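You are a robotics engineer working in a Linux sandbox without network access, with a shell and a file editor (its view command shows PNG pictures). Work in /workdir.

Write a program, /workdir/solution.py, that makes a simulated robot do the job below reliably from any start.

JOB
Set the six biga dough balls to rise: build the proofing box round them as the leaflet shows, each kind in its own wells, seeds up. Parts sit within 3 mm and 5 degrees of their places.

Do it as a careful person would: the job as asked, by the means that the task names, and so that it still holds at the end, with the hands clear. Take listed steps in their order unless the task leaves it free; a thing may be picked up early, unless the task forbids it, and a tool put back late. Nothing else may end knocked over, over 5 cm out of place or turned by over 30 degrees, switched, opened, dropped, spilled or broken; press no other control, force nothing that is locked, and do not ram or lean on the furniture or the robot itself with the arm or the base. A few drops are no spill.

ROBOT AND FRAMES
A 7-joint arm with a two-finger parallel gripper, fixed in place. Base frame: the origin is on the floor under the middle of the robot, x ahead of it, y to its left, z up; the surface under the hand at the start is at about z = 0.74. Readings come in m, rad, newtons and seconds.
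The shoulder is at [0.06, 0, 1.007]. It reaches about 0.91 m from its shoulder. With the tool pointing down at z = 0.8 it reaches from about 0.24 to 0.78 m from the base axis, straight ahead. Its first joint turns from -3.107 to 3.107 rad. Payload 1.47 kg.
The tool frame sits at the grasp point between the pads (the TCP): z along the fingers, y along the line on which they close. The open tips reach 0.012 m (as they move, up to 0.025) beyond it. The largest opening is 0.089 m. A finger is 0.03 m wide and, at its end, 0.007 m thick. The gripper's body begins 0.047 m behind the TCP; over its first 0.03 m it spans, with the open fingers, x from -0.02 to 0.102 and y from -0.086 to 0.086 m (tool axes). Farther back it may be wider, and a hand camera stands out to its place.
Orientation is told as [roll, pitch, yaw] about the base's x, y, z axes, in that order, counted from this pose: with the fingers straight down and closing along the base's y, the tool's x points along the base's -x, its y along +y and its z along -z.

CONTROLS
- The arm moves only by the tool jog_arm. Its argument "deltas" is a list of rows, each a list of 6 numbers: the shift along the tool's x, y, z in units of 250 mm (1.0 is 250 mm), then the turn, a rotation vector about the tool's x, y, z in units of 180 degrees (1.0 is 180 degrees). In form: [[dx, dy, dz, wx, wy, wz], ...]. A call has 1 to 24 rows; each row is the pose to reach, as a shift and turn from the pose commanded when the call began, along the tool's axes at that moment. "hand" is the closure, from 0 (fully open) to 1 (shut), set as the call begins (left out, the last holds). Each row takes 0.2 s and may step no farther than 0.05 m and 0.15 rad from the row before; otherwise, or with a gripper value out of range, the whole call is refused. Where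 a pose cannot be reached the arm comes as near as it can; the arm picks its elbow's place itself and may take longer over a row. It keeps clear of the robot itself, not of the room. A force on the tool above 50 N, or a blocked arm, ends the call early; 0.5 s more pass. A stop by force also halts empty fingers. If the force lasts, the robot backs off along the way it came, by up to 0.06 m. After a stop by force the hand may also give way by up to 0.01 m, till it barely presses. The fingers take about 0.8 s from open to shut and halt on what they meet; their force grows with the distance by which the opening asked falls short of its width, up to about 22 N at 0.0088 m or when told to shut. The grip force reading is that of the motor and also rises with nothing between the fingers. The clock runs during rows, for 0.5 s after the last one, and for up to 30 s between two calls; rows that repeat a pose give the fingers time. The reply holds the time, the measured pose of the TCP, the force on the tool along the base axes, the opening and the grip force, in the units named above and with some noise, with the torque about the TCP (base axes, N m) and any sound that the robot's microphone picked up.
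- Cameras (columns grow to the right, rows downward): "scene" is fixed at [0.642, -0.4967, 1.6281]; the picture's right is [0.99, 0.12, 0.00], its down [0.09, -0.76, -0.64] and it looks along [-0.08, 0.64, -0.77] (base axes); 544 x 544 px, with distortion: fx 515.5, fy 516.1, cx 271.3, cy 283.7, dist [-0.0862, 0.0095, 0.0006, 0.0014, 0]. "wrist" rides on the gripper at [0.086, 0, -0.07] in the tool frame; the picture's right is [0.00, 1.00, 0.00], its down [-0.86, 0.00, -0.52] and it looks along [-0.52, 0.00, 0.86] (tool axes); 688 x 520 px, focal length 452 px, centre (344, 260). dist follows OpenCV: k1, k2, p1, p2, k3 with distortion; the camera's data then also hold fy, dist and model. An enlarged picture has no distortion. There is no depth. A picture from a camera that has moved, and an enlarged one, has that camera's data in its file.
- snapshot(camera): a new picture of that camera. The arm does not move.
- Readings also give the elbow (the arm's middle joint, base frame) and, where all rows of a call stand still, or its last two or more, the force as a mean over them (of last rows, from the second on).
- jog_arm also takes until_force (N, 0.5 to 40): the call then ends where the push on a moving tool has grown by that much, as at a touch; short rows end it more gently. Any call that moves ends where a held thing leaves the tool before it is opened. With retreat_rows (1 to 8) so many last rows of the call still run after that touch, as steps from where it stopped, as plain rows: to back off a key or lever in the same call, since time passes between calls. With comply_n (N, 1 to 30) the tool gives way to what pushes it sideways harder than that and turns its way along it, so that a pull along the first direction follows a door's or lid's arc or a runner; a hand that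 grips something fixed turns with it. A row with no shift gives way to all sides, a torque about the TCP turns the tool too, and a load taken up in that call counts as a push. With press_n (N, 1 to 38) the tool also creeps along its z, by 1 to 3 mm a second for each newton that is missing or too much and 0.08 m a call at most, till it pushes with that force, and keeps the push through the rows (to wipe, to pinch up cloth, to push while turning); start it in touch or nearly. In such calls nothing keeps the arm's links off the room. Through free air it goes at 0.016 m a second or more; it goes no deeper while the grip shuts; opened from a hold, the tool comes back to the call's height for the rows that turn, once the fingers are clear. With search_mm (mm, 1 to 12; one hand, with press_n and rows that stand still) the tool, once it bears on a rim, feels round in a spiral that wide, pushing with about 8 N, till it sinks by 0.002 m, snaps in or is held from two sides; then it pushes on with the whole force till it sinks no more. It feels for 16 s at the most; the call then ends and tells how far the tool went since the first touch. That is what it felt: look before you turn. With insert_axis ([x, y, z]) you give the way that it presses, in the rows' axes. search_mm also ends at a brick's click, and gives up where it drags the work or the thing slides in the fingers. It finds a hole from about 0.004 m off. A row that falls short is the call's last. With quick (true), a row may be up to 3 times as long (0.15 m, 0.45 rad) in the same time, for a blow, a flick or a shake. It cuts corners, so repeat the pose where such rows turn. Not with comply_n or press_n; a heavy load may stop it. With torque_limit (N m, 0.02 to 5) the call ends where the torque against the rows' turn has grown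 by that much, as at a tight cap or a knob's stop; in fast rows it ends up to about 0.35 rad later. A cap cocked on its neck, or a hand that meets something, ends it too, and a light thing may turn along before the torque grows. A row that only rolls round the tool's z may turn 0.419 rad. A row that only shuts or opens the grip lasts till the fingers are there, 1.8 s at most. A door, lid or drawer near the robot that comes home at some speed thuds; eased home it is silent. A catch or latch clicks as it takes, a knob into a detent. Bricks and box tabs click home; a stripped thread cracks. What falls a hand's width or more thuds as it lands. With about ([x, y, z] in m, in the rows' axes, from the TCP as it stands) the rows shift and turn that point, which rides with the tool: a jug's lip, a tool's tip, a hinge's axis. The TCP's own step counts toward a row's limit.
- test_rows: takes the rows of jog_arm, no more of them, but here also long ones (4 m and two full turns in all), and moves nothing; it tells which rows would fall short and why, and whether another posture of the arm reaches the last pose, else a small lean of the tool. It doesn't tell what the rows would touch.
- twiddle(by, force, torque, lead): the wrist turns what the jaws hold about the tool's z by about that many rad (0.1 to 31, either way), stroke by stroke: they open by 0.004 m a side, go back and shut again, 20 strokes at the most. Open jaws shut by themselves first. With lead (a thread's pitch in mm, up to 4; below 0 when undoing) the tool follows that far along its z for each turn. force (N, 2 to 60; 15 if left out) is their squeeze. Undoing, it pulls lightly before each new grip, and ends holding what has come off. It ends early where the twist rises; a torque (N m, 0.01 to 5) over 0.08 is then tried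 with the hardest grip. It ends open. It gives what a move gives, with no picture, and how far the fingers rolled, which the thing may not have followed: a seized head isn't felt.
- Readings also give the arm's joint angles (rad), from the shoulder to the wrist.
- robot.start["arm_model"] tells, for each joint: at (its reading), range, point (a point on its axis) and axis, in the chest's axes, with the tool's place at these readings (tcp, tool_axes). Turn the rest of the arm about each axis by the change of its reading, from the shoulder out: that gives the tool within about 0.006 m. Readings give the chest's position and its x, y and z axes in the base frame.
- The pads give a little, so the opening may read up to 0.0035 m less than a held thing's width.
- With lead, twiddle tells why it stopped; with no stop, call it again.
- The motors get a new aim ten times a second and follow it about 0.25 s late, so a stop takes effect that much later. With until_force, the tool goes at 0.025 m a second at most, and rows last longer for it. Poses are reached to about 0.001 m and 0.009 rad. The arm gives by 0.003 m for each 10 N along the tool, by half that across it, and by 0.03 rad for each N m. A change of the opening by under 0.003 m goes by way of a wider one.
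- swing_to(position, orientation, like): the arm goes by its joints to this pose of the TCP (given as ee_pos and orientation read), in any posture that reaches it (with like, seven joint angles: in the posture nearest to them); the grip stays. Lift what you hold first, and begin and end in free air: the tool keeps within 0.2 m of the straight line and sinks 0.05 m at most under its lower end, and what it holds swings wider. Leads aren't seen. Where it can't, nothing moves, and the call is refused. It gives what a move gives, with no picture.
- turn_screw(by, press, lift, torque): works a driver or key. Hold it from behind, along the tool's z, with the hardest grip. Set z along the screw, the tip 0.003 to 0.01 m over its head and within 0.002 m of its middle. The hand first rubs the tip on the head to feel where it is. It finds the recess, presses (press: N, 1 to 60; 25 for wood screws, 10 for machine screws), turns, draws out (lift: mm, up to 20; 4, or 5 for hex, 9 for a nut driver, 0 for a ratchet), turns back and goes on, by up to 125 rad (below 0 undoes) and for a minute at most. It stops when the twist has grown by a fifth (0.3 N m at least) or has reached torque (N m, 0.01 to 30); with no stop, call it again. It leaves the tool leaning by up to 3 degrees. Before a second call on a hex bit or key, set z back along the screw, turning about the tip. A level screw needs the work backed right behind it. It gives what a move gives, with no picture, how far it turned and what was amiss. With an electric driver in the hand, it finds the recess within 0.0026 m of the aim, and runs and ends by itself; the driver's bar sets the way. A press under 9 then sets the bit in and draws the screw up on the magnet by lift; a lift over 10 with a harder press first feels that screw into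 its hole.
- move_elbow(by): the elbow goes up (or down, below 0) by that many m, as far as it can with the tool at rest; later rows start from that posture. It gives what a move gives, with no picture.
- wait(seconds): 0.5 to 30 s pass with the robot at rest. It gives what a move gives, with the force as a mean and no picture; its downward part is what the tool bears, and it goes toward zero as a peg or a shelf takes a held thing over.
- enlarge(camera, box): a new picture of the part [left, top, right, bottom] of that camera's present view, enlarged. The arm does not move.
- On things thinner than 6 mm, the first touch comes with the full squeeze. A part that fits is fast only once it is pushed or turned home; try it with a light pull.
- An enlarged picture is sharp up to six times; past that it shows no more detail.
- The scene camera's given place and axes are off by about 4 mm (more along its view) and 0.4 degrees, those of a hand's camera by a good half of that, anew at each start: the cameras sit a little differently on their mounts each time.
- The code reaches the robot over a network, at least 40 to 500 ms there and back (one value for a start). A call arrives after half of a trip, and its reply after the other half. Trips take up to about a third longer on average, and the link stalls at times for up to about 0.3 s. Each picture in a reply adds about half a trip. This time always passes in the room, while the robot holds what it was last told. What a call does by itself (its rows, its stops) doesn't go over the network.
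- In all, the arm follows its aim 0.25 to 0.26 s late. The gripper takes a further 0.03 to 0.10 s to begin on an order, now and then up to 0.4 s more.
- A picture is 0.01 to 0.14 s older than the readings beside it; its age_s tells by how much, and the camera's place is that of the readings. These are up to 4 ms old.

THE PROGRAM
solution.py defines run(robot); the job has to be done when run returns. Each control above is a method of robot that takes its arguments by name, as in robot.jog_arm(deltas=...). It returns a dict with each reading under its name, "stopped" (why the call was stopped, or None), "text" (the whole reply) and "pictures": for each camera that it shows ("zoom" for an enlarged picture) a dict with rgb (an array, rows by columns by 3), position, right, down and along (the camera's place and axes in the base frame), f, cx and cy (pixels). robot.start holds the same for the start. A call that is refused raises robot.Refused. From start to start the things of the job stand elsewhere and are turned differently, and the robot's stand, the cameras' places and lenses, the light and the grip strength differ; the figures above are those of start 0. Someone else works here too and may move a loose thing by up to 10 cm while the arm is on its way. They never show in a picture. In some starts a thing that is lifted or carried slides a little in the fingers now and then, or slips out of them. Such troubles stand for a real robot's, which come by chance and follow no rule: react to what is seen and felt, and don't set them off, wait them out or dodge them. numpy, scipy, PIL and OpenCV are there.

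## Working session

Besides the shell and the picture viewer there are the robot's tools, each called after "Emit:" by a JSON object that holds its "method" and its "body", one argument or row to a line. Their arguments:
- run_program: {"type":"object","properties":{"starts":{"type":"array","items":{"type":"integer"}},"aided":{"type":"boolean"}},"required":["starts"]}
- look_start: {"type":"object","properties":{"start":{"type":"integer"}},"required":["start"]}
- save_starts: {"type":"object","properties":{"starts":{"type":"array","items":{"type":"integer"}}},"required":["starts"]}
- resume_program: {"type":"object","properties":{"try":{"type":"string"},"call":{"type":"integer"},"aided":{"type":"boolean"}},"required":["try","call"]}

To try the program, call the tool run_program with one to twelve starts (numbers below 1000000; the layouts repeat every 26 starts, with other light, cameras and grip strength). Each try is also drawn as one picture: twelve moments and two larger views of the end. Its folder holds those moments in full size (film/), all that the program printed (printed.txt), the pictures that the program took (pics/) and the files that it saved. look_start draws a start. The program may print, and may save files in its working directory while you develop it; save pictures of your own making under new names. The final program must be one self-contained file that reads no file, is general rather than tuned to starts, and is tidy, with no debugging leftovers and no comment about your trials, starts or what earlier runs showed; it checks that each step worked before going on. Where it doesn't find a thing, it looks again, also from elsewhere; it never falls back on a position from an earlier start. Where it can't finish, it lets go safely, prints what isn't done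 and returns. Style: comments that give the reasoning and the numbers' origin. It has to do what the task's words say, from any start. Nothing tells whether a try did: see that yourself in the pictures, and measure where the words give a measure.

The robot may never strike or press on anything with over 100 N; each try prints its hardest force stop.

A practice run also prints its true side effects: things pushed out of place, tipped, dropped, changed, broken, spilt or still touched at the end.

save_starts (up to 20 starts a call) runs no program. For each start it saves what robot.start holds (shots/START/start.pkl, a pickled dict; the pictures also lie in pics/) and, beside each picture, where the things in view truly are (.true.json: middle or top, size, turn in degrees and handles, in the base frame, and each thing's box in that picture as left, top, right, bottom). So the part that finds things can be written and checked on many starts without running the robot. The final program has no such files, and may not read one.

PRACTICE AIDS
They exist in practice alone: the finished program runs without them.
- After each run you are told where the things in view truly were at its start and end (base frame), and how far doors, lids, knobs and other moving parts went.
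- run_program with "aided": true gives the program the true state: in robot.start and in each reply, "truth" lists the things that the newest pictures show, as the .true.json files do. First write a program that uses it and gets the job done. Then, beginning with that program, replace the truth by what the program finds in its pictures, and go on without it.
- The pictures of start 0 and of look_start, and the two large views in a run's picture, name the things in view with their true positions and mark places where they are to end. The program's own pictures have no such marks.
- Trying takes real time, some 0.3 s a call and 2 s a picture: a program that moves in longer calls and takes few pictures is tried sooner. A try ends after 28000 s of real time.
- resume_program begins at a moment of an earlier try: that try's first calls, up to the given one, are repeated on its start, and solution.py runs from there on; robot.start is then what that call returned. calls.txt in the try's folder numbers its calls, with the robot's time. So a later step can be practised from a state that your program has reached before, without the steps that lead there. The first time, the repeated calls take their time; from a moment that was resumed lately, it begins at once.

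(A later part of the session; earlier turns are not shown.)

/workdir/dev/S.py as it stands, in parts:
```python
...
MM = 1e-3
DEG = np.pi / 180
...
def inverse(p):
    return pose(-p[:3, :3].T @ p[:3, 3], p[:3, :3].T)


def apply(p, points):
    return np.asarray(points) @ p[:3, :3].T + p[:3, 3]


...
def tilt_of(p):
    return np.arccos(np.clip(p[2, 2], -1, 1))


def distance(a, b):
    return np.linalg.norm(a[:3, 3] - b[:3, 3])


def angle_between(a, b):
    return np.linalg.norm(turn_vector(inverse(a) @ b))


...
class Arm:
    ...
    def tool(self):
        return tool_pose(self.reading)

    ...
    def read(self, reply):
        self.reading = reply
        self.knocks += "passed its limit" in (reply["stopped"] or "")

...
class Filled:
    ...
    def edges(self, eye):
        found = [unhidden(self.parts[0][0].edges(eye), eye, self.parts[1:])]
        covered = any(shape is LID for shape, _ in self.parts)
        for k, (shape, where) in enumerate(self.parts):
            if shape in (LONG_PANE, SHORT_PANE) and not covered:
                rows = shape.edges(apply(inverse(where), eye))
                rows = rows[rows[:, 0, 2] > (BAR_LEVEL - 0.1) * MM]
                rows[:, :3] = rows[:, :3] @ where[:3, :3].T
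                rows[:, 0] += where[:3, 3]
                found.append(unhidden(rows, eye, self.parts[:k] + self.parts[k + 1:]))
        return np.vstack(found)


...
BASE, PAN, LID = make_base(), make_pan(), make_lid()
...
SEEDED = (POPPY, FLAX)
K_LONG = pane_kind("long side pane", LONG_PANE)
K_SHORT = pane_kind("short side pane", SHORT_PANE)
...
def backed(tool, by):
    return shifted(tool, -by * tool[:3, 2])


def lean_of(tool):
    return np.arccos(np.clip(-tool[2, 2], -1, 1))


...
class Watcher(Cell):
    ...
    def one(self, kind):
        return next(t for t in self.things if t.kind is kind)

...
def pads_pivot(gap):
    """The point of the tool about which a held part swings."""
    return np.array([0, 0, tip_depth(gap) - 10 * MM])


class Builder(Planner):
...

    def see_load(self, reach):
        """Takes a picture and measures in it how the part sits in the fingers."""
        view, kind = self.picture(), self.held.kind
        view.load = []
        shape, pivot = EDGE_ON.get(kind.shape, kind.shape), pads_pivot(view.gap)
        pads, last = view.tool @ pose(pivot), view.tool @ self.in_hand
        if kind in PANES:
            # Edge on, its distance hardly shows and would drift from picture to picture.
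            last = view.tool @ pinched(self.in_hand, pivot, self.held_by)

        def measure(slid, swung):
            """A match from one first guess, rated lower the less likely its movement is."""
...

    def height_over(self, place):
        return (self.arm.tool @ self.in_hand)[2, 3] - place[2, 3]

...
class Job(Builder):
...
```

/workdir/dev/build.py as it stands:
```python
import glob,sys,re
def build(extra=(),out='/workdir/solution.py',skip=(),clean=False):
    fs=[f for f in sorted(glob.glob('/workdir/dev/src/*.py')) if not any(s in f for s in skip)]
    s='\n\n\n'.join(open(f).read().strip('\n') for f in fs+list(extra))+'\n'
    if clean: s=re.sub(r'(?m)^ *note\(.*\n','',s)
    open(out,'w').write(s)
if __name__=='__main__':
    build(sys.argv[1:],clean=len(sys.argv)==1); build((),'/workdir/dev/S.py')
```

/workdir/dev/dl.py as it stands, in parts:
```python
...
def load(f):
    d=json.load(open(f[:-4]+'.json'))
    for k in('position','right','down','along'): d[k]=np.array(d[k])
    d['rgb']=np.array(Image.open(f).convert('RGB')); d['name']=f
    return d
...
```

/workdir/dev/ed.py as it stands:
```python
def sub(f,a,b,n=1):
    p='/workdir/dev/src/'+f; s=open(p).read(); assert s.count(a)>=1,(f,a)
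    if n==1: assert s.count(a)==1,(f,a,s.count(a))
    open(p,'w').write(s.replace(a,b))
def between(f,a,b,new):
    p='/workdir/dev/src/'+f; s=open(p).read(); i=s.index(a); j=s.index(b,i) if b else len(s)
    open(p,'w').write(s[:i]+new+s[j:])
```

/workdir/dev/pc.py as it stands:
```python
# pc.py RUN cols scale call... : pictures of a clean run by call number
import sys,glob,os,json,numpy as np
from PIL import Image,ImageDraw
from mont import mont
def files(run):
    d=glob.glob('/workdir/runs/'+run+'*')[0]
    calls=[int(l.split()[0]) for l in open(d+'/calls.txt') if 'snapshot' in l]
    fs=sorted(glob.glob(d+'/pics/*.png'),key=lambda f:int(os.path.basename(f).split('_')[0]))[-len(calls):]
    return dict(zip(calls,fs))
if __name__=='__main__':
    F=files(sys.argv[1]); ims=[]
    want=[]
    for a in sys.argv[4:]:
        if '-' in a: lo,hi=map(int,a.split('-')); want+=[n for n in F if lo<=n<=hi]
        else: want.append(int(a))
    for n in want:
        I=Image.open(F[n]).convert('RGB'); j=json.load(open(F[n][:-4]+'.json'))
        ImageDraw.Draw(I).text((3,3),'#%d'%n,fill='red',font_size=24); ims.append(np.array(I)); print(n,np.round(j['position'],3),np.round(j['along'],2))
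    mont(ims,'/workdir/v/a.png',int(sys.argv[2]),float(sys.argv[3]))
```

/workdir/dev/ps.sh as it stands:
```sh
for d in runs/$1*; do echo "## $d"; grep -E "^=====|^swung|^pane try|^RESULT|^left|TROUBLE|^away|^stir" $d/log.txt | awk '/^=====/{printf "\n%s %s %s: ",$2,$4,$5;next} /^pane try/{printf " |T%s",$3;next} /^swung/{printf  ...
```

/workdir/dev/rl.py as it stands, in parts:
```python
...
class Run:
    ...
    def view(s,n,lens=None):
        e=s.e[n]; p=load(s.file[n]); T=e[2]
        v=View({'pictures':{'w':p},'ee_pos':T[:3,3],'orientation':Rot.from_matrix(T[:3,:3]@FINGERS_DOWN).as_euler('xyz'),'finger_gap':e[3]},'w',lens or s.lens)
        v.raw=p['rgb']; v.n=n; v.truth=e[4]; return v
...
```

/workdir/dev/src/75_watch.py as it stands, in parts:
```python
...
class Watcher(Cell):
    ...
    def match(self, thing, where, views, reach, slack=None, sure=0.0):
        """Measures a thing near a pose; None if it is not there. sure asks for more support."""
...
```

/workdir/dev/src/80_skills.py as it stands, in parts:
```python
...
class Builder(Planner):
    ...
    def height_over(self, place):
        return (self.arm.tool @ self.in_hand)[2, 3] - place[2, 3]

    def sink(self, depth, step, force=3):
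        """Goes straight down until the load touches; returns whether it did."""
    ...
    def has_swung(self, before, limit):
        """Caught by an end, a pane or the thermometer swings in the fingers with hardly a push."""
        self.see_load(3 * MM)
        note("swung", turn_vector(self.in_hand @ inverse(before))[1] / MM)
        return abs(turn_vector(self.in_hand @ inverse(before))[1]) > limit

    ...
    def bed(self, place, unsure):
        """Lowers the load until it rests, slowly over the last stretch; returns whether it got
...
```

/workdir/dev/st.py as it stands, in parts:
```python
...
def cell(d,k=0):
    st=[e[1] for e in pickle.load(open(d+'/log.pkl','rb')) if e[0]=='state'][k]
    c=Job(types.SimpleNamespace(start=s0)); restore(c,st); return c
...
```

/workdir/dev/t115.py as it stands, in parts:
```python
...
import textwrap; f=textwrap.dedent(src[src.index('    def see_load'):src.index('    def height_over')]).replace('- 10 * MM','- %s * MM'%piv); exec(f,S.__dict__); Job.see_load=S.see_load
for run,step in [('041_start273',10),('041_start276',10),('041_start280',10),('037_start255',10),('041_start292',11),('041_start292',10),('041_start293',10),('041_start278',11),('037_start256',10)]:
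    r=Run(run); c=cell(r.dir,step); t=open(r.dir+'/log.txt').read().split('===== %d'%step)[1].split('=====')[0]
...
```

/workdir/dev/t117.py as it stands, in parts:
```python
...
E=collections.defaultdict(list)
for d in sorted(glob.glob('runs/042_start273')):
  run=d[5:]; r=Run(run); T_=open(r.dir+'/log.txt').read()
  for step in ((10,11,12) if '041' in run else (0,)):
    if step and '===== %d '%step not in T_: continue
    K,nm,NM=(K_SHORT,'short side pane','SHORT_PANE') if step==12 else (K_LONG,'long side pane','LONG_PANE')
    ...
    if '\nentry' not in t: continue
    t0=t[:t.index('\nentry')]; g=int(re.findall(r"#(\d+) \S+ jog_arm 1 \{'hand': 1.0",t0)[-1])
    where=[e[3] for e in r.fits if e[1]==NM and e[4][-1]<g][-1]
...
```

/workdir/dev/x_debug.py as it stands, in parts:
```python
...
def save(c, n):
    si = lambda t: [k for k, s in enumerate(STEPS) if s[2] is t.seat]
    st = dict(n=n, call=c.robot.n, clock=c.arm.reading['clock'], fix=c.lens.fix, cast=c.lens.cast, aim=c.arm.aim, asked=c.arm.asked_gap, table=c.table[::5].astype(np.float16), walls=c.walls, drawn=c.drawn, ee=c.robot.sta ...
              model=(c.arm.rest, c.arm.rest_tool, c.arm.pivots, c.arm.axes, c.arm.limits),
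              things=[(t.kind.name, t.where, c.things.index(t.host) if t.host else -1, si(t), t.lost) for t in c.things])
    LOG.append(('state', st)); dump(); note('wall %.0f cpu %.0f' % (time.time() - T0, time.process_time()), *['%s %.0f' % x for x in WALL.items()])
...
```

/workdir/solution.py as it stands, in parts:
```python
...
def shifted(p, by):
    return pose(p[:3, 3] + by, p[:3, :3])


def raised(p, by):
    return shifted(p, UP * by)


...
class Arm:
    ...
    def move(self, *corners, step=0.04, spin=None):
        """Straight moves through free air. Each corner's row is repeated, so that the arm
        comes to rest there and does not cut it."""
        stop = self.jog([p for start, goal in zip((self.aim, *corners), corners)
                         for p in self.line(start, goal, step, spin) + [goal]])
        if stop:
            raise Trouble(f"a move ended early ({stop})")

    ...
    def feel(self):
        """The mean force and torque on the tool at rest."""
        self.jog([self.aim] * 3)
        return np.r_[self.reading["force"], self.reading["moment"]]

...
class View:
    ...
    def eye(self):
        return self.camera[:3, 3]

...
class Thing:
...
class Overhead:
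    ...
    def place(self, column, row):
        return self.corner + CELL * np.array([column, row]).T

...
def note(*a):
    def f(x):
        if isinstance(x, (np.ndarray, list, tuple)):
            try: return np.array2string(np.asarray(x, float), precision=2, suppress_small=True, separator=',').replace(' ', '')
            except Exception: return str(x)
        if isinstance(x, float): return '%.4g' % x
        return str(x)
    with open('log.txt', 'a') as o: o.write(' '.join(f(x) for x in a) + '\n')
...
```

```bash
cd /workdir; grep -n "\.load" solution.py | head; grep -n "def hides" -A22 dev/src/30_shapes.py | head -60; python3 dev/pc.py 044_start273 3 0.7 45-55 >/dev/null; python3 dev/build.py; cp solution.py dev/S.py
cat > dev/t118.py <<'EOF'
import sys,re,time,collections,textwrap,glob
sys.path.insert(0,'dev')
from rl import *
from st import cell
import S; S.note=lambda *a:None
np.set_printoptions(precision=1,linewidth=200)
src=open('dev/S.py').read()
f=textwrap.dedent(src[src.index('    def see_load'):src.index('    def height_over')])
f=f.replace('view.load = []','view.load = [(BASE, self.bw)] * OCC'); exec(f,S.__dict__); Job.see_load=S.see_load
for run,step,N in (('044_start273',0,16),('042_start273',0,8),('044_start272',0,7),('041_start273',10,8),('041_start292',11,8),('041_start276',10,7)):
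    r=Run(run); T_=open(r.dir+'/log.txt').read(); K,nm,NM=(K_LONG,'long side pane','LONG_PANE')
    c=cell(r.dir,step); t=T_.split('===== %d'%step)[1].split('=====')[0] if step else T_
    t0=t[:t.index('\nsettle')]; g=int(re.findall(r"#(\d+) \S+ jog_arm 1 \{'hand': 1.0",t0)[-1])
    where=[e[3] for e in r.fits if e[1]==NM and e[4][-1]<g][-1]
    ns=[e[1] for e in r.V if e[1]>g][:N]; pre=[e for e in r.V if e[1]<g][-1][2]
    grip=min(K.grips,key=lambda q:distance(backed(where@q.taking,.04),pre)+angle_between(where@q.taking,pre))
    vs=[r.view(n) for n in ns]; print(run,round(lean_of(grip.tool)/DEG))
    for occ in (0,1):
      S.OCC=occ; o=[]
      c.held=c.one(K); c.in_hand=inverse(grip.tool); c.holds=lambda:True; c.held_by=apply(grip.tool,S.pads_pivot(.005))
      for k,(n,v) in enumerate(zip(ns,vs)):
        c.picture=lambda:v; c.bw=[e[3] for e in r.fits if e[1]=='BASE' and e[4][-1]<=n][-1]
        try: c.see_load((6 if k<2 else 3)*MM)
        except S.BadGrip: o.append('bad'); continue
        w=v.tool@c.in_hand; mid=apply(w,(0,0,.049))
        T=min([q for q in v.truth if q['name']==nm],key=lambda q:np.linalg.norm(q['centre']-mid))
        if k>1: o.append('d%.0f:%.1f/%d'%(907-T['centre'][2]*1e3,tilt_of(w)/DEG,[T[k] for k in T if 'tilt' in k][0]))
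      print('  ',occ,*o)
EOF
python3 dev/t118.py
```

```text
624:        self.load = []                      # (shape, pose) of what the hand holds
676:                    [(other, back @ place) for other, place in [*hiding, *view.load]])
1211:            taken = view.cover([*known, *view.load])
1392:            view.load = [(self.held.kind.shape, view.tool @ self.in_hand)]
1949:        view.load = []
1979:        self.in_hand, view.load = inverse(view.tool) @ found.where, [(kind.shape, found.where)]
044_start273 18
   0 d-8:0.6/0 d1:0.3/0 d3:0.8/0 d7:1.4/0 d9:2.4/1 d-4:3.7/3 d1:1.0/1 d1:1.1/1 d4:0.5/1 d7:0.4/1 d14:6.6/1 d-2:2.4/5 d3:0.2/2 d-17:1.4/0
   1 d-8:0.6/0 d1:2.3/0 d3:1.9/0 d7:2.4/0 d9:3.1/1 d-4:2.1/3 d1:1.6/1 d1:1.9/1 d4:1.6/1 d7:2.3/1 d14:2.9/1 d-2:3.9/5 d3:0.7/2 d-17:0.3/0
042_start273 18
   0 d-6:0.7/0 d-6:0.7/0 d6:5.4/3 d-5:4.1/5 d2:4.6/5 d5:2.4/3
   1 d-6:0.7/0 d-6:0.7/0 d6:5.0/3 d-5:4.1/5 d2:4.6/5 d5:0.8/3
044_start272 0
   0 d-4:0.3/0 d1:0.2/0 d3:0.6/0 d7:0.6/0 d14:1.4/1
   1 d-4:0.3/0 d1:0.2/0 d3:0.6/0 d7:0.6/0 d14:1.4/1
041_start273 18
   0 d-8:1.3/1 d-2:1.0/1 d-33:22.4/23 d-2:0.8/1 d-35:9.1/24 d-22:3.6/11
   1 d-8:1.3/1 d-2:1.0/1 d-33:22.4/23 d-2:0.8/1 d-35:9.1/24 d-22:3.6/11
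041_start292 0
   0 d-6:0.3/0 d1:0.3/0 d-25:7.8/22 d-22:0.2/15 d-44:0.7/30 d-38:0.3/29
   1 d-6:0.3/0 d1:0.3/0 d-25:7.8/22 d-22:0.1/15 d-44:0.8/30 d-38:0.3/29
041_start276 0
   0 bad bad bad bad d110:3.0/1 d110:7.1/1 d-14:4.6/5
   1 bad bad bad bad d110:3.0/1 d110:7.1/1 d-14:4.6/5
```

View /workdir/v/a.png

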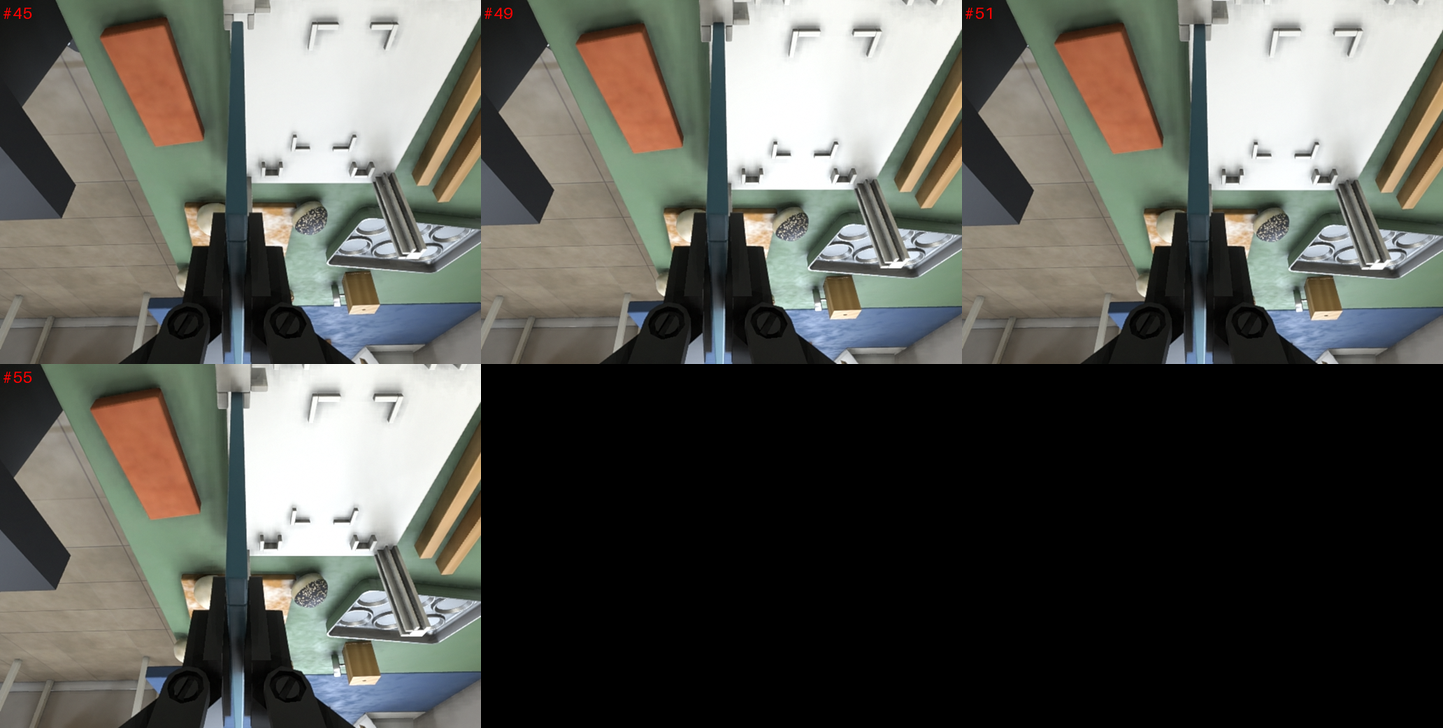

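```bash
cd /workdir/dev; cat > /tmp/e1.py <<'EOF'
from ed import *
between('80_skills.py','    def enter_pane(self','    def bed(','''    def feel_into_slots(self, place, depth, free):
        """Each slot begins with a short funnel. It guides a pane sideways, but a corner that is
        too far out catches in it. Then the pane is lifted a little and tried again away from
        that end, which push and torque tell, compared with those felt in free air."""
        arm, kind = self.arm, self.held.kind
        for across in (0, 0, 1, -2, 2, -1):
            self.sink(self.height_over(place) - kind.entry + depth, 1 * MM, 5)
            if self.height_over(place) < kind.entry - depth + 1.5 * MM:
                return True
            force, torque = np.split(arm.feel() - free, 2)
            torque += np.cross((arm.tool - arm.tool @ self.in_hand)[:3, 3], force)
            away = force @ place[:3, 0] + torque @ place[:3, 1] / kind.shape.box[1, 0]
            note("away", away, (kind.entry - self.height_over(place)) / MM)
            arm.move(shifted(arm.aim, place[:3, :3] @ (1.3 * np.sign(away), across, 2) * MM))
        return False

    def enter_pane(self, place):
        """An end that stays on top of its post is not felt, but it swings the pane by 0.35 to
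        1.2 degrees for each millimetre of depth; a funnel does so by 1.5 degrees at most."""
        arm, hanging, free, limit = self.arm, self.in_hand, self.arm.feel(), 1.8 * DEG
        for depth in (3 * MM, 10 * MM):
            if not self.feel_into_slots(place, depth, free):
                return False
            if self.has_swung(hanging, limit):
                # It may only seem so, as the post hides the corner: look again at the rim.
                arm.move(raised(arm.aim, depth))
                if self.has_swung(hanging, limit) or not self.feel_into_slots(place, depth, free):
                    return False
            self.in_hand = hanging
        return True

''')
EOF
PYTHONPATH=. python3 /tmp/e1.py; cd ..; python3 dev/build.py; awk 'length>100' solution.py; python3 - <<'EOF'
import solution as S, numpy as np, types
j=S.Job.__new__(S.Job); j.held=S.Thing(S.K_LONG); j.in_hand=np.eye(4); j.arm=types.SimpleNamespace(aim=np.eye(4),tool=np.eye(4),jog=lambda p:0,move=lambda p:0,feel=lambda:np.random.rand(6))
j.height_over=lambda p:0.1; j.sink=lambda *a:True; j.see_load=lambda r:0; print(j.enter_pane(np.eye(4)))
j.height_over=lambda p:0.05; it=iter([0,1,0]); j.has_swung=lambda *a:next(it); print(j.enter_pane(np.eye(4)))
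EOF
sed -n '/def set_down/,/does not go in/p' solution.py; cp solution.py dev/clean_v2.py
```

```text
False
True
    def set_down(self, host, seat):
        """Sets the load in a seat of host. Load and host are measured in the same pictures,
        so the arm's own errors, a millimetre or so, drop out."""
        arm, thing, kind = self.arm, self.held, self.held.kind
        place = self.easiest([host.where @ seat])
        turned = inverse(host.where) @ place
        # A ball that lay askew hangs lower than it seems to.
        unsure = (14 if kind.shape is BALL else 5) * MM
        over = raised(turned, kind.entry + unsure)
        # The camera looks back under the hand, so from beyond the seat it sees more of host.
        # The pan hangs to one side and hides that side, so it is moved farther that way.
        above = self.aloft(place @ inverse(self.in_hand), arm.gap, True)
        beyond = above[:3, :3] @ (0.05, self.in_hand[1, 3] * (kind is K_PAN), 0) * (1, 1, 0)
        self.travel(next((p for p in (shifted(above, beyond), shifted(above, beyond / 2))
                          if arm.posture(p) is not None), above))
        from_above = self.see_load(6 * MM)
        # The lid's glass dulls the edges behind it, and from nearer its lip hides them.
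        self.refit(host, [from_above], 5 * MM, HOST_SLACK, sure=-0.1 * (kind is K_LID))
        away = 0.0                          # how far a pane is shifted along its length
        # The picture tells least well how far the load is from the camera, so further tries
        # are made a little nearer and farther.
        for aside in np.array([0, 1, -1]) * kind.doubt:
            tool = host.where @ over @ inverse(self.in_hand)
            arm.move(at_height(tool, arm.aim[2, 3]))
            self.creep(tool)
            close = self.picture() if kind.shape is BALL else self.see_load(3 * MM)
            if kind is not K_LID:           # from so near, little of host is left to see
                self.refit(host, [from_above, close], 3 * MM, HOST_SLACK, sure=-0.15)
            tool = host.where @ over @ pose((away, 0, 0)) @ inverse(self.in_hand)
            arm.settle(shifted(tool, aside * unit(tool[:3, 0] * (1, 1, 0))), self.in_hand[:3, 3])
            start, place, hanging = arm.aim, host.where @ turned, self.in_hand
            if kind.entry == 0 or (self.enter_pane if kind in PANES else self.enter)(place):
                if self.bed(place, unsure):
                    if kind.entry == 0 or kind is K_LID:
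                        self.centre(place)
                    thing.host, thing.seat = host, seat
                    return self.let_go(place)
            arm.move(at_height(arm.aim, start[2, 3] + 5 * MM), step=0.02)
            if kind in PANES:               # as was felt, or else away from the end that rose
                felt = (arm.aim - start)[:3, 3] @ place[:3, 0]
                rose = (inverse(hanging) @ self.in_hand)[2, 0]
                away += 1.5 * MM * np.sign(felt if abs(felt) > 1 * MM else -rose)
            if kind.shape is BALL or lean_of(place @ inverse(self.in_hand)) > 50 * DEG:
                break
        raise BadGrip(f"the {kind.name} does not go in")
```

Emit:
{"method": "run_program", "body": {
  "starts": [325,318,305]
}}

```text
start 325: the program ran to its end; ended at 1012 s after 553 calls; force stops 0; side effects: none; picture: runs/045_start325/film.png
truly, at the start (base frame, m): proofing box base middle [0.522, 0.076, 0.799], turned -93.0 degrees; terracotta warming tile middle [0.363, 0.081, 0.748], turned -83.0 degrees; roll pan middle [0.68, -0.21, 0.752], turned -13.0 degrees; wooden rail middle [0.648, 0.039, 0.75], turned -88.0 degrees; wooden rail middle [0.686, 0.004, 0.75], turned 92.0 degrees; floured dough ball middle [0.395, -0.105, 0.77], turned 19.0 degrees; floured dough ball middle [0.321, -0.312, 0.763], turned 132.0 degrees; poppy seed dough ball middle [0.437, -0.312, 0.77], turned -96.0 degrees; poppy seed dough ball middle [0.524, -0.118, 0.763], turned 109.0 degrees; flax seed dough ball middle [0.501, -0.423, 0.758], turned -16.0 degrees; flax seed dough ball middle [0.408, -0.43, 0.758], turned 11.0 degrees; short side pane middle [0.581, 0.319, 0.797], turned -77.0 degrees; short side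 pane middle [0.619, 0.328, 0.797], turned -77.0 degrees; long side pane middle [0.658, 0.337, 0.797], turned -77.0 degrees; long side pane middle [0.697, 0.346, 0.797], turned -77.0 degrees; proofing box lid middle [0.436, 0.407, 0.759], turned -88.0 degrees
truly, at the end (base frame, m): proofing box base middle [0.523, 0.076, 0.799], turned -93.0 degrees; roll pan middle [0.523, 0.076, 0.792], turned 87.0 degrees; floured dough ball middle [0.555, 0.074, 0.802], turned 166.0 degrees; floured dough ball middle [0.49, 0.076, 0.802], turned 135.0 degrees; poppy seed dough ball middle [0.494, 0.141, 0.802], turned -149.0 degrees; poppy seed dough ball middle [0.553, 0.01, 0.802], turned 63.0 degrees; flax seed dough ball middle [0.557, 0.137, 0.802], turned -153.0 degrees; flax seed dough ball middle [0.487, 0.012, 0.802], turned 53.0 degrees; short side pane middle [0.529, 0.191, 0.809], turned 177.0 degrees; short side pane middle [0.518, -0.039, 0.809], turned 177.0 degrees; long side pane middle [0.608, 0.071, 0.809], turned 87.0 degrees; long side pane middle [0.438, 0.08, 0.809], turned 87.0 degrees; proofing box lid middle [0.524, 0.077, 0.868], turned 87.0 degrees; dial thermometer middle [0.524, 0.077, 0.865], turned 172.0 degrees; slotted pane stand middle [0.636, 0.332, 0.755], turned -77.0 degrees; leaflet middle [0.865, 0.137, 0.873], turned -91.0 degrees
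Trying again: a move ended early (stopped in row 6: the held thing left the tool; the commanded pose is now the measured one).
The proofing box is built round the six dough balls.

start 318: the program ran to its end; ended at 1213 s after 577 calls; force stops 0; side effects: none; picture: runs/045_start318/film.png
truly, at the start (base frame, m): proofing box base middle [0.495, 0.262, 0.799], turned -53.0 degrees; terracotta warming tile middle [0.45, 0.074, 0.748], turned -51.0 degrees; roll pan middle [0.722, 0.123, 0.752], turned -41.0 degrees; wooden rail middle [0.655, 0.364, 0.75], turned -44.0 degrees; wooden rail middle [0.594, 0.371, 0.75], turned -45.0 degrees; floured dough ball middle [0.513, -0.019, 0.77], turned 56.0 degrees; floured dough ball middle [0.793, -0.094, 0.758], turned -47.0 degrees; poppy seed dough ball middle [0.63, -0.112, 0.77], turned 26.0 degrees; poppy seed dough ball middle [0.576, 0.064, 0.77], turned -128.0 degrees; flax seed dough ball middle [0.728, -0.188, 0.758], turned 0.0 degrees; flax seed dough ball middle [0.662, -0.017, 0.77], turned -45.0 degrees; short side pane middle [0.352, 0.495, 0.797], turned -29.0 degrees; short side pane middle [0.371, 0.53, 0.797], turned -29.0 degrees; long side pane middle [0.39, 0.565, 0.797], turned -29.0 degrees; long side pane middle [0.41, 0.6, 0.797], turned -29.0 degrees; proofing box lid middle [0.201, 0.394, 0.759], turned -49.0 degrees
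truly, at the end (base frame, m): proofing box base middle [0.495, 0.262, 0.799], turned -53.0 degrees; roll pan middle [0.495, 0.262, 0.792], turned -53.0 degrees; floured dough ball middle [0.47, 0.243, 0.802], turned 93.0 degrees; floured dough ball middle [0.523, 0.281, 0.802], turned -11.0 degrees; poppy seed dough ball middle [0.56, 0.23, 0.802], turned 4.0 degrees; poppy seed dough ball middle [0.431, 0.293, 0.802], turned 14.0 degrees; flax seed dough ball middle [0.483, 0.332, 0.802], turned -38.0 degrees; flax seed dough ball middle [0.507, 0.191, 0.802], turned -158.0 degrees; short side pane middle [0.564, 0.17, 0.809], turned 37.0 degrees; short side pane middle [0.427, 0.354, 0.809], turned -143.0 degrees; long side pane middle [0.427, 0.211, 0.809], turned -53.0 degrees; long side pane middle [0.564, 0.313, 0.809], turned -53.0 degrees; proofing box lid middle [0.496, 0.261, 0.868], turned 127.0 degrees; dial thermometer middle [0.497, 0.26, 0.865], turned 171.0 degrees; leaflet middle [0.756, 0.452, 0.873], turned -49.0 degrees; slotted pane stand middle [0.38, 0.547, 0.755], turned -29.0 degrees
Trying again: the dial thermometer had to be laid down first.
The proofing box is built round the six dough balls.

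start 305: the program ran to its end; ended at 1233 s after 606 calls; force stops 0; side effects: none; picture: runs/045_start305/film.png
truly, at the start (base frame, m): proofing box base middle [0.426, 0.299, 0.799], turned -45.0 degrees; terracotta warming tile middle [0.274, 0.234, 0.748], turned -31.0 degrees; roll pan middle [0.696, 0.197, 0.752], turned -39.0 degrees; wooden rail middle [0.55, 0.383, 0.75], turned 122.0 degrees; wooden rail middle [0.262, 0.358, 0.75], turned 44.0 degrees; floured dough ball middle [0.537, -0.008, 0.77], turned 93.0 degrees; floured dough ball middle [0.846, -0.009, 0.758], turned 141.0 degrees; poppy seed dough ball middle [0.665, -0.087, 0.758], turned -138.0 degrees; poppy seed dough ball middle [0.459, 0.03, 0.77], turned -162.0 degrees; flax seed dough ball middle [0.716, -0.015, 0.758], turned -96.0 degrees; flax seed dough ball middle [0.578, 0.098, 0.77], turned 92.0 degrees; short side pane middle [0.277, 0.567, 0.797], turned -17.0 degrees; short side pane middle [0.288, 0.605, 0.797], turned -17.0 degrees; long side pane middle [0.3, 0.644, 0.797], turned -17.0 degrees; long side pane middle [0.312, 0.682, 0.797], turned -17.0 degrees; proofing box lid middle [0.124, 0.459, 0.759], turned -49.0 degrees
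truly, at the end (base frame, m): proofing box base middle [0.426, 0.299, 0.799], turned -45.0 degrees; roll pan middle [0.427, 0.299, 0.792], turned -45.0 degrees; floured dough ball middle [0.403, 0.276, 0.802], turned 132.0 degrees; floured dough ball middle [0.45, 0.322, 0.802], turned 172.0 degrees; poppy seed dough ball middle [0.496, 0.277, 0.802], turned -78.0 degrees; poppy seed dough ball middle [0.358, 0.322, 0.802], turned 167.0 degrees; flax seed dough ball middle [0.405, 0.368, 0.802], turned -165.0 degrees; flax seed dough ball middle [0.449, 0.231, 0.802], turned 34.0 degrees; short side pane middle [0.508, 0.217, 0.809], turned 45.0 degrees; short side pane middle [0.345, 0.381, 0.809], turned -135.0 degrees; long side pane middle [0.366, 0.239, 0.809], turned -45.0 degrees; long side pane middle [0.487, 0.359, 0.809], turned -45.0 degrees; proofing box lid middle [0.428, 0.3, 0.868], turned 135.0 degrees; dial thermometer middle [0.428, 0.3, 0.865], turned 63.0 degrees; leaflet middle [0.719, 0.526, 0.873], turned -46.0 degrees
Trying again: a move ended early (stopped in row 6: the held thing left the tool; the commanded pose is now the measured one).
Trying again: a move ended early (stopped in row 11: the held thing left the tool; the commanded pose is now the measured one).
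The proofing box is built round the six dough balls.
```

```bash
cd /workdir; ls runs/045_start325 runs/045_start325/film; ls runs/045_start325/pics | tail -4; cat > dev/ms.py <<'EOF'
# measure end offsets; each line: start | base x y yaw | pan x y | 6 balls (fl fl po po fx fx) | 2 short 2 long | lid | thermometer   (mm)
import sys,numpy as np
for l in sys.stdin:
    a=[float(x) for x in l.split()]; s=int(a[0]); b=np.array(a[1:3]); y=np.radians(a[3]); P=(np.array(a[4:]).reshape(-1,2)-b)@np.array([[np.cos(y),-np.sin(y)],[np.sin(y),np.cos(y)]])
    G=[(0,0)]+[(0,33)]*2+[(64.2,33)]*2+[(-64.2,33)]*2+[(115.5,0)]*2+[(0,85.5)]*2+[(0,0)]*2
    print(s,' '.join('%s %.1f'%(n,min(np.hypot(*(p-np.array(g)*k)) for k in(1,-1))) for n,p,g in zip('pan fl fl po po fx fx sh sh lo lo lid th'.split(),P,G)))
EOF
python3 dev/ms.py <<'EOF'
325 523 76 -93 523 76 555 74 490 76 494 141 553 10 557 137 487 12 529 191 518 -39 608 71 438 80 524 77 524 77
318 495 262 -53.3 495 262 470 243 523 281 560 230 431 293 483 332 507 191 564 170 427 354 427 211 564 313 496 261 497 260
305 426 299 -45 427 299 403 276 450 322 496 277 358 322 405 368 449 231 508 217 345 381 366 239 487 359 428 300 428 300
EOF
cat > dev/ends.py <<'EOF'
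import sys,glob
from PIL import Image,ImageDraw
ds=sorted(glob.glob('/workdir/runs/'+sys.argv[1]+'*')); W=Image.new('RGB',(1548,390*((len(ds)+2)//3)))
for k,d in enumerate(ds):
    p=sorted(glob.glob(d+'/pics/*wrist*.png')+glob.glob(d+'/pics/*wrist*.jpg'))[-1]; im=Image.open(p).convert('RGB').resize((516,390)); ImageDraw.Draw(im).text((4,4),d[-3:],fill='red'); W.paste(im,(516*(k%3),390*(k//3)))
W.save('/workdir/v/a.png')
EOF
python3 dev/ends.py 045
```

```text
runs/045_start325:
calls.txt
film
film.png
pics
printed.txt
solution.py

runs/045_start325/film:
00_0s.png
01_58s.png
02_89s.png
03_135s.png
04_194s.png
05_242s.png
06_341s.png
07_424s.png
08_585s.png
09_809s.png
10_899s.png
11_1012s.png
602_wrist.json
602_wrist.png
604_wrist.json
604_wrist.png
325 pan 0.0 fl 1.0 fl 1.7 po 1.0 po 0.4 fx 2.7 fx 1.6 sh 0.3 sh 1.1 lo 0.6 lo 0.6 lid 1.4 th 1.4
318 pan 0.0 fl 1.6 fl 1.7 po 0.3 po 1.1 fx 1.2 fx 0.2 sh 0.6 sh 1.2 lo 0.6 lo 0.5 lid 1.4 th 2.8
305 pan 1.0 fl 0.5 fl 0.7 po 1.3 po 1.2 fx 1.1 fx 1.2 sh 0.5 sh 0.7 lo 0.6 lo 0.7 lid 2.2 th 2.2
```

View /workdir/v/a.png

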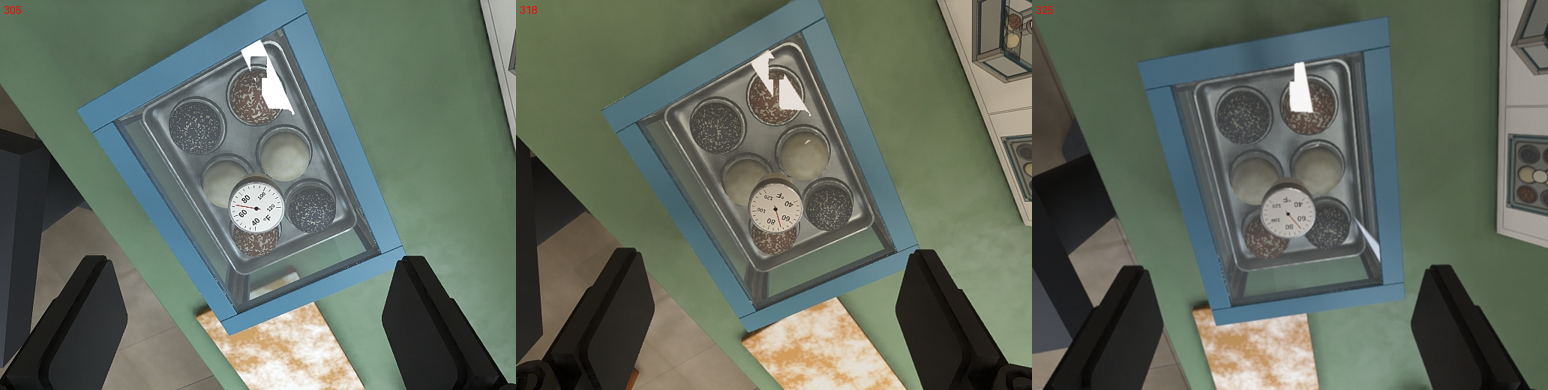

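View /workdir/runs/045_start305/film.png

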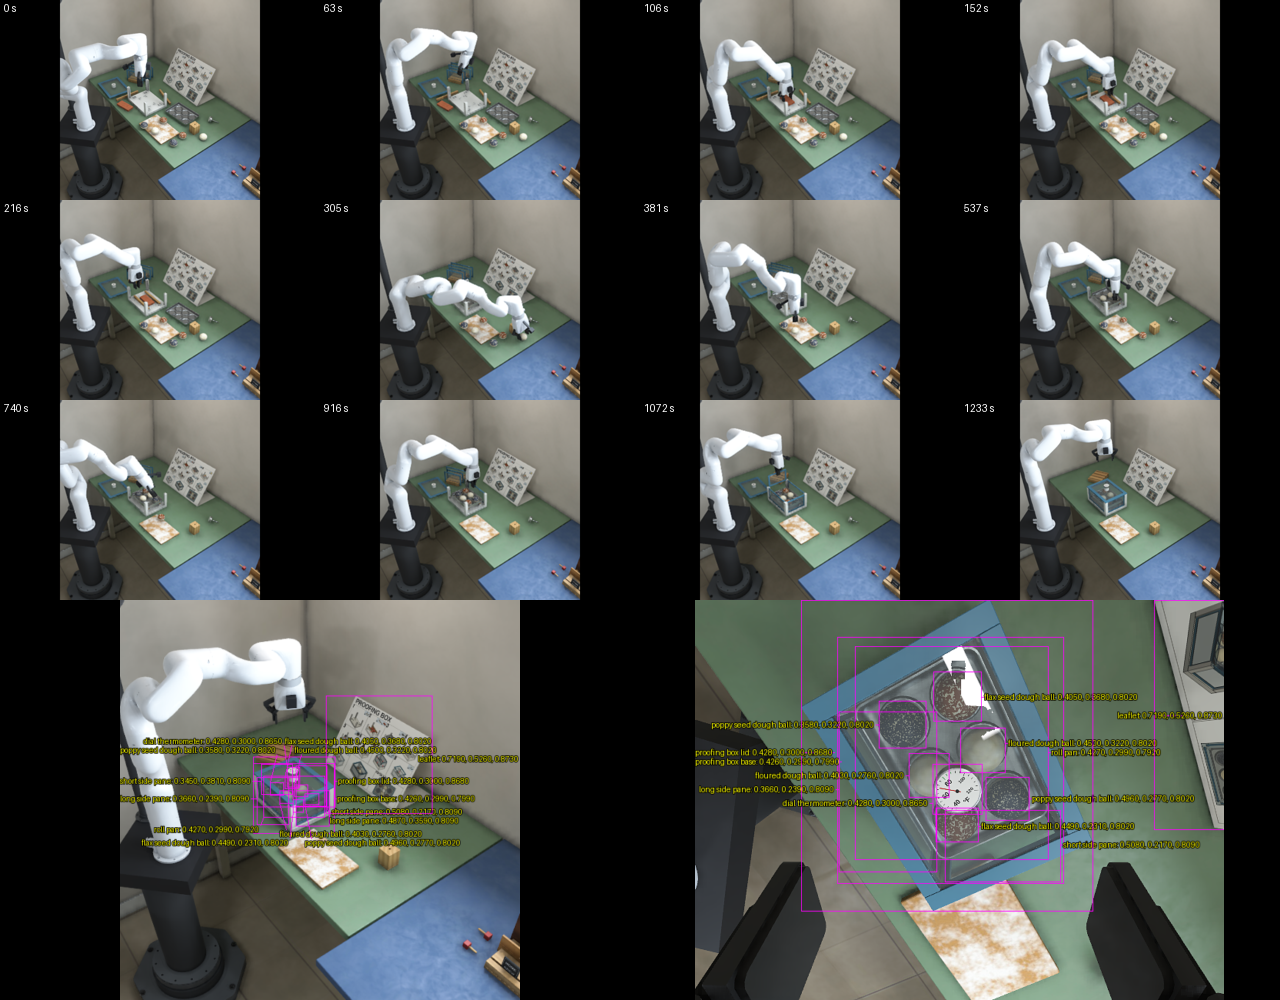

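```bash
cd /workdir; cat > dev/t119.py <<'EOF'
import sys,re,glob,pickle,numpy as np
np.set_printoptions(precision=1,suppress=True,linewidth=200)
E={'pan':[],'lid':[]}
for d in sorted(glob.glob('runs/041_*')):
    L=pickle.load(open(d+'/log.pkl','rb')); V={e[1]:e for e in L if e[0]=='view'}; F=[e for e in L if e[0]=='fit']
    lines=open(d+'/log.txt').read().split('\n'); n=0
    for l in lines:
        m=re.match(r'#(\d+) snapshot',l)
        if m: n=int(m.group(1))
        if l.startswith('true_up'):
            fs=[e for e in F if e[4][-1]==n]; b=[e for e in fs if e[1]=='BASE'][-1]; t=fs[-1]; nm={'PAN':'pan','LID':'lid'}[t[1]]
            tr=sum([V[k][4] for k in t[4]],[]); T=[q for q in tr if q['name'].endswith(nm)]; B=[q for q in tr if 'base' in q['name']]
            if not(T and B): continue
            true=(np.array(T[0]['centre'])-B[0]['centre'])[:2]*1e3; me=(t[3]-b[3])[:2,3]*1e3
            r=b[3][:2,3]-(0.06,0); r/=np.hypot(*r); R=np.array([r,(-r[1],r[0])])
            E[nm].append(R@(me-true)); 
            if nm=='lid': print(d[-3:],nm,'meas',R@me,'true',R@true,'base err',R@(b[3][:2,3]-B[0]['centre'][:2])*1e3,'lid err',R@(t[3][:2,3]-T[0]['centre'][:2])*1e3,'z %.1f %.1f'%(b[3][2,3]*1e3,t[3][2,3]*1e3))
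for k,e in E.items(): e=np.array(e); print(k,len(e),e.mean(0),e.std(0))
EOF
python3 dev/t119.py; grep -n "def side_views" -A22 dev/src/75_watch.py; grep -n "def look_at" -A26 dev/src/7*.py; grep -n "_SLACK =" dev/src/*
```

```text
272 lid meas [-1.4 -0.9] true [-2.1 -0.9] base err [-1.2  0.5] lid err [-0.5  0.4] z 739.2 850.0
272 lid meas [ 0.3 -0.1] true [0. 0.] base err [-1.2  0.5] lid err [-0.9  0.3] z 739.2 850.0
272 lid meas [ 1.3 -0.9] true [ 0.8 -0.7] base err [-0.7 -0.3] lid err [-0.2 -0.5] z 739.2 850.0
275 lid meas [-1.3  1.5] true [-1.1  0.9] base err [ 0.3 -0.3] lid err [0.1 0.3] z 740.1 850.5
275 lid meas [-0.2  0.2] true [0. 0.] base err [ 0.4 -0.3] lid err [ 0.2 -0.1] z 740.1 850.5
275 lid meas [ 1.7 -1.9] true [ 2.1 -0.8] base err [0.7 0.7] lid err [ 0.3 -0.4] z 740.1 850.5
275 lid meas [0.6 0.2] true [0.9 1.1] base err [0.8 0.7] lid err [ 0.5 -0.2] z 740.1 850.5
276 lid meas [-0.4 -0.6] true [ 0.2 -1.4] base err [ 0.6 -1.2] lid err [ 0.  -0.4] z 740.0 849.9
276 lid meas [-1.6  0.4] true [-1.4 -0.2] base err [ 0.5 -2.2] lid err [ 0.3 -1.6] z 740.0 849.9
276 lid meas [ 0.6 -0.6] true [ 1. -2.] base err [ 0.5 -2.2] lid err [ 0.2 -0.8] z 740.0 849.9
277 lid meas [0.5 1.6] true [0.7 0.7] base err [ 0.3 -0.9] lid err [ 0.  -0.1] z 740.0 850.4
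277 lid meas [ 0.1 -0.5] true [ 0.  -1.4] base err [ 0.2 -0.9] lid err [0.3 0. ] z 740.0 850.4
277 lid meas [1.7 0.9] true [2.1 0.7] base err [ 0.1 -0.5] lid err [-0.3 -0.3] z 740.0 850.4
277 lid meas [-0.3  0.7] true [-0.7  0.7] base err [ 0.3 -0.5] lid err [ 0.8 -0.4] z 740.0 850.4
278 lid meas [-1.8  1.7] true [-1.4  1.5] base err [0.6 0.5] lid err [0.2 0.8] z 740.7 850.4
278 lid meas [-0.7 -1.4] true [-0.  -1.4] base err [0.8 0.5] lid err [0.2 0.6] z 740.7 850.4
280 lid meas [-0.2  1.7] true [0.  1.4] base err [-0.2  0.4] lid err [-0.4  0.7] z 739.8 849.9
280 lid meas [-0.3  0. ] true [0. 0.] base err [-0.3  0.4] lid err [-0.6  0.4] z 739.8 849.9
280 lid meas [-1.6 -0.1] true [-1.4  0. ] base err [-0.7  0.3] lid err [-0.9  0.2] z 739.8 849.9
280 lid meas [ 0.2 -0.7] true [0. 0.] base err [-0.8  0.3] lid err [-0.6 -0.4] z 739.8 849.9
286 lid meas [0.4 1.4] true [1.3 1.6] base err [ 1.2 -0.9] lid err [ 0.4 -1. ] z 740.0 850.6
286 lid meas [ 0.4 -2. ] true [ 1.5 -1.3] base err [ 1.2 -0.4] lid err [ 0.  -1.1] z 740.0 850.6
286 lid meas [-0.8  0.3] true [-0.1  1.4] base err [ 1.1 -0.4] lid err [ 0.4 -1.5] z 740.0 850.6
293 lid meas [-1.5 -1.4] true [-1.  -0.2] base err [0.5 1.5] lid err [-0.   0.3] z 739.6 849.8
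293 lid meas [0.5 0.3] true [0.5 2.2] base err [0.5 1.5] lid err [ 0.4 -0.4] z 739.6 849.8
293 lid meas [-0.9  1.2] true [-0.2  1. ] base err [0.7 0.2] lid err [0.  0.5] z 739.6 849.8
pan 15 [-0.1  0.2] [0.5 0.8]
lid 26 [-0.2 -0.1] [0.4 0.7]
93:    def side_views(self, thing):
94-        middle = apply(thing.where, thing.kind.shape.middle)
95-        facing = self.arm.bearing(middle)[0] + np.pi
96-        return [self.look_at(middle, 0.28, facing + side, CAMERA_LEAN - 20 * DEG)
97-                for side in (-1.2, 1.2)]
98-
99-    def size_up(self, ball):
100-        """Looks at a ball from three sides to see how it lies."""
101-        middle = apply(ball.where, BALL.middle)
102-        facing = self.arm.bearing(middle)[0] + np.pi
103-        views = [self.look_at(middle, 0.24, facing + side, CAMERA_LEAN - slant * DEG)
104-                 for side, slant in ((-1.2, 40), (1.2, 40), (np.pi, 30))]
105-        found = lean_ball(ball.where, views, self.in_the_way(ball), ball.kind in SEEDED)
106-        if found.support < ball.kind.proof(ball.where):
107-            raise Missing(ball)
108-        self.relocate(ball, found.where)
109-
110-    def survey(self, offset):
111-        """Pictures from straight above, along two arcs round the robot as far as the table goes.
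112-
113-        Walls may stand at its far edges, so the hand stays 0.1 m inside the part already seen."""
114-        arm, views = self.arm, []
115-        foot = arm.pivots[0] * (1, 1, 0)
dev/src/70_cell.py:151:    def look_at(self, target, reach, heading=None, pitch=CAMERA_LEAN):
dev/src/70_cell.py-152-        """Takes a picture of target, as nearly from the wanted side and slant as there is room."""
dev/src/70_cell.py-153-        arm, cloud = self.arm, self.obstacles()
dev/src/70_cell.py-154-        self.rise()
dev/src/70_cell.py-155-        if not self.held and arm.asked_gap < FULL_GAP - 3 * MM:
dev/src/70_cell.py-156-            arm.set_gap(FULL_GAP)
dev/src/70_cell.py-157-        heading = yaw_of(arm.aim) if heading is None else heading
dev/src/70_cell.py-158-        tips = np.arange(-3, 2) * 0.25
dev/src/70_cell.py-159-        if self.held and self.held.kind.shape.radius > 0.06:
dev/src/70_cell.py-160-            pitch, tips = 0, (0, 0.12, -0.12)       # a large part would twist out of a tilted hand
dev/src/70_cell.py-161-        changes = sorted(itertools.product(np.arange(-8, 8) * np.pi / 8, tips),
dev/src/70_cell.py-162-                         key=lambda c: abs(c[0]) + 3 * abs(c[1]))
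dev/src/70_cell.py-163-        for turned, tipped in changes:
dev/src/70_cell.py-164-            tool = looking_at(target, reach, heading + turned, pitch + tipped)
dev/src/70_cell.py-165-            tool = raised(tool, self.aloft(tool, arm.gap, True)[2, 3] - tool[2, 3])
dev/src/70_cell.py-166-            if arm.posture(tool) is not None and self.room(tool, arm.gap, cloud, True) > 25 * MM:
dev/src/70_cell.py-167-                self.travel(tool)
dev/src/70_cell.py-168-                return self.picture()
dev/src/70_cell.py-169-        raise Trouble("no place to look from")
dev/src/70_cell.py-170-
dev/src/70_cell.py-171-
dev/src/75_watch.py:5:HOST_SLACK = (2 * MM, 2 * MM, 0, 0, 0, 0.008)       # for what has been measured well before
dev/src/75_watch.py:6:FLAT_SLACK = (8 * MM, 8 * MM, 0, 0, 0, 0.08)        # for what can only have slid
```

```bash
cd /workdir; for s in 276 293; do sed -n '/^===== 14/,$p' runs/041_start$s/log.txt | grep -E "fit BASE|^=====|true_up|search BASE" | awk '{k=$3; if(k!=p)print; p=k}' | cut -c1-130; done; sed -n '/def match/,/def side_views/p' dev/src/75_watch.py
```

```text
===== 14 proofing box lid after call 491
  fit BASE [504.] d [-0.23,-0.39,0.] [0.,0.,-4.36] sup 0.48 0.32 at [444.99,293.31,739.97] -44.08
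  fit BASE [518.,520.] d [-0.,0.09,0.] [0.,0.,0.36] sup 0.65 0.96 at [445.11,293.31,739.97] -44.05
===== 15 dial thermometer after call 520
===== 16 lid after call 556
  fit BASE [558.,560.] d [0.,0.13,0.] [0.,0.,-0.39] sup 0.66 0.95 at [445.2,293.41,739.97] -44.07
true_up [-0.5,0.44,-0.08] 0.138
===== 17 shove after call 560
  fit BASE [582.,584.] d [-0.81,-0.96,0.] [0.,0.,-0.82] sup 0.98 0.75 at [443.95,293.29,739.97] -44.12
true_up [0.66,1.53,-0.08] 0.05165
  fit BASE [603.,605.] d [-0.,0.05,0.] [0.,0.,1.46] sup 0.66 0.96 at [444.75,292.58,739.97] -44.04
true_up [-0.69,-0.53,-0.08] -0.03096
===== 14 proofing box lid after call 619
  fit BASE [632.] d [-1.07,0.1,0.] [0.,0.,-0.98] sup 0.46 0.34 at [464.06,-90.29,739.63] 89.95
  fit BASE [647.,649.] d [-0.,0.18,-0.] [0.,-0.,0.96] sup 1.00 1.00 at [463.87,-88.95,739.63] 89.97
===== 15 dial thermometer after call 649
===== 16 lid after call 707
  fit BASE [709.,711.] d [0.29,0.06,0.] [-0.,-0.,1.29] sup 0.97 0.99 at [463.81,-88.66,739.63] 90.05
true_up [-1.03,1.8,0.18] -0.01241
  fit BASE [733.,735.] d [-0.,0.03,0.] [-0.,0.,-1.07] sup 1.00 1.00 at [463.78,-88.66,739.63] 89.98
true_up [0.16,-0.5,0.18] 0.05815
===== 17 shove after call 735
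  fit BASE [752.,754.] d [1.69,0.05,0.] [-0.,-0.,1.04] sup 0.84 0.99 at [463.73,-86.97,739.63] 90.04
true_up [1.39,0.64,0.18] 0.004299
    def match(self, thing, where, views, reach, slack=None, sure=0.0):
        """Measures a thing near a pose; None if it is not there. sure asks for more support."""
        if slack is None:
            # What sits in its seat has a known height, and so has a thermometer on either end.
            slack = thing.kind.rest_slack * (1, 1, not thing.host, 1, 1, 1)
            slack[2:] *= thing.kind is not K_THERMOMETER or lies_over(where)
        hiding = self.in_the_way(thing)
        if thing.kind.shape is BALL:
            found = locate_ball(where, views, slack[:3], hiding, thing.kind in SEEDED)
            return found.where if found.firm > 0.95 * thing.kind.proof(where) + sure / 3 else None
        figure, frame = self.figure(thing), levelled(where)

        def fitted(guess, within):
            return fit(figure, guess, views, slack, within, hiding, frame)

        found = fitted(where, reach)
        if thing.kind is K_BASE:
            # Seen from above, its upper and lower edges lie only 3 mm apart, so a match right
            # where it should be is preferred to one that is about as good.
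            close = fitted(where, 1.5 * MM)
            found = close if close.support > found.support - 0.08 else found
        elif thing.kind in PANES and not thing.host and found.support < 0.8:
            # The stand's slots let a pane lean by 3 degrees either way.
            leaning = max((fitted(frame @ pose((0, y * MM, 0), turn((lean * DEG, 0, 0))), 3 * MM)
                           for y in (-3, 0, 3) for lean in (-2.6, 2.6)), key=lambda f: f.support)
            found = leaning if leaning.support > found.support + 0.08 else found
        return found.where if found.support > 0.4 + sure and found.firm > 0.2 + sure else None

    def refit(self, thing, views, reach=6 * MM, slack=None, sure=0.0):
        """Measures a thing anew; if it is not quite where it was, looks round there first."""
        where = self.match(thing, thing.where, views, reach, slack, sure)
        if where is None:
            near = search(self.figure(thing), thing.where, views[-1:], (0.014, 0.014, 0),
                          self.in_the_way(thing), finest=1 * MM, by_hue=in_box(thing.where))
            where = self.match(thing, near.where, views[-1:], reach, sure=max(sure, 0.2))
        if where is None:
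            raise Missing(thing)
        self.relocate(thing, where)

    def side_views(self, thing):
```

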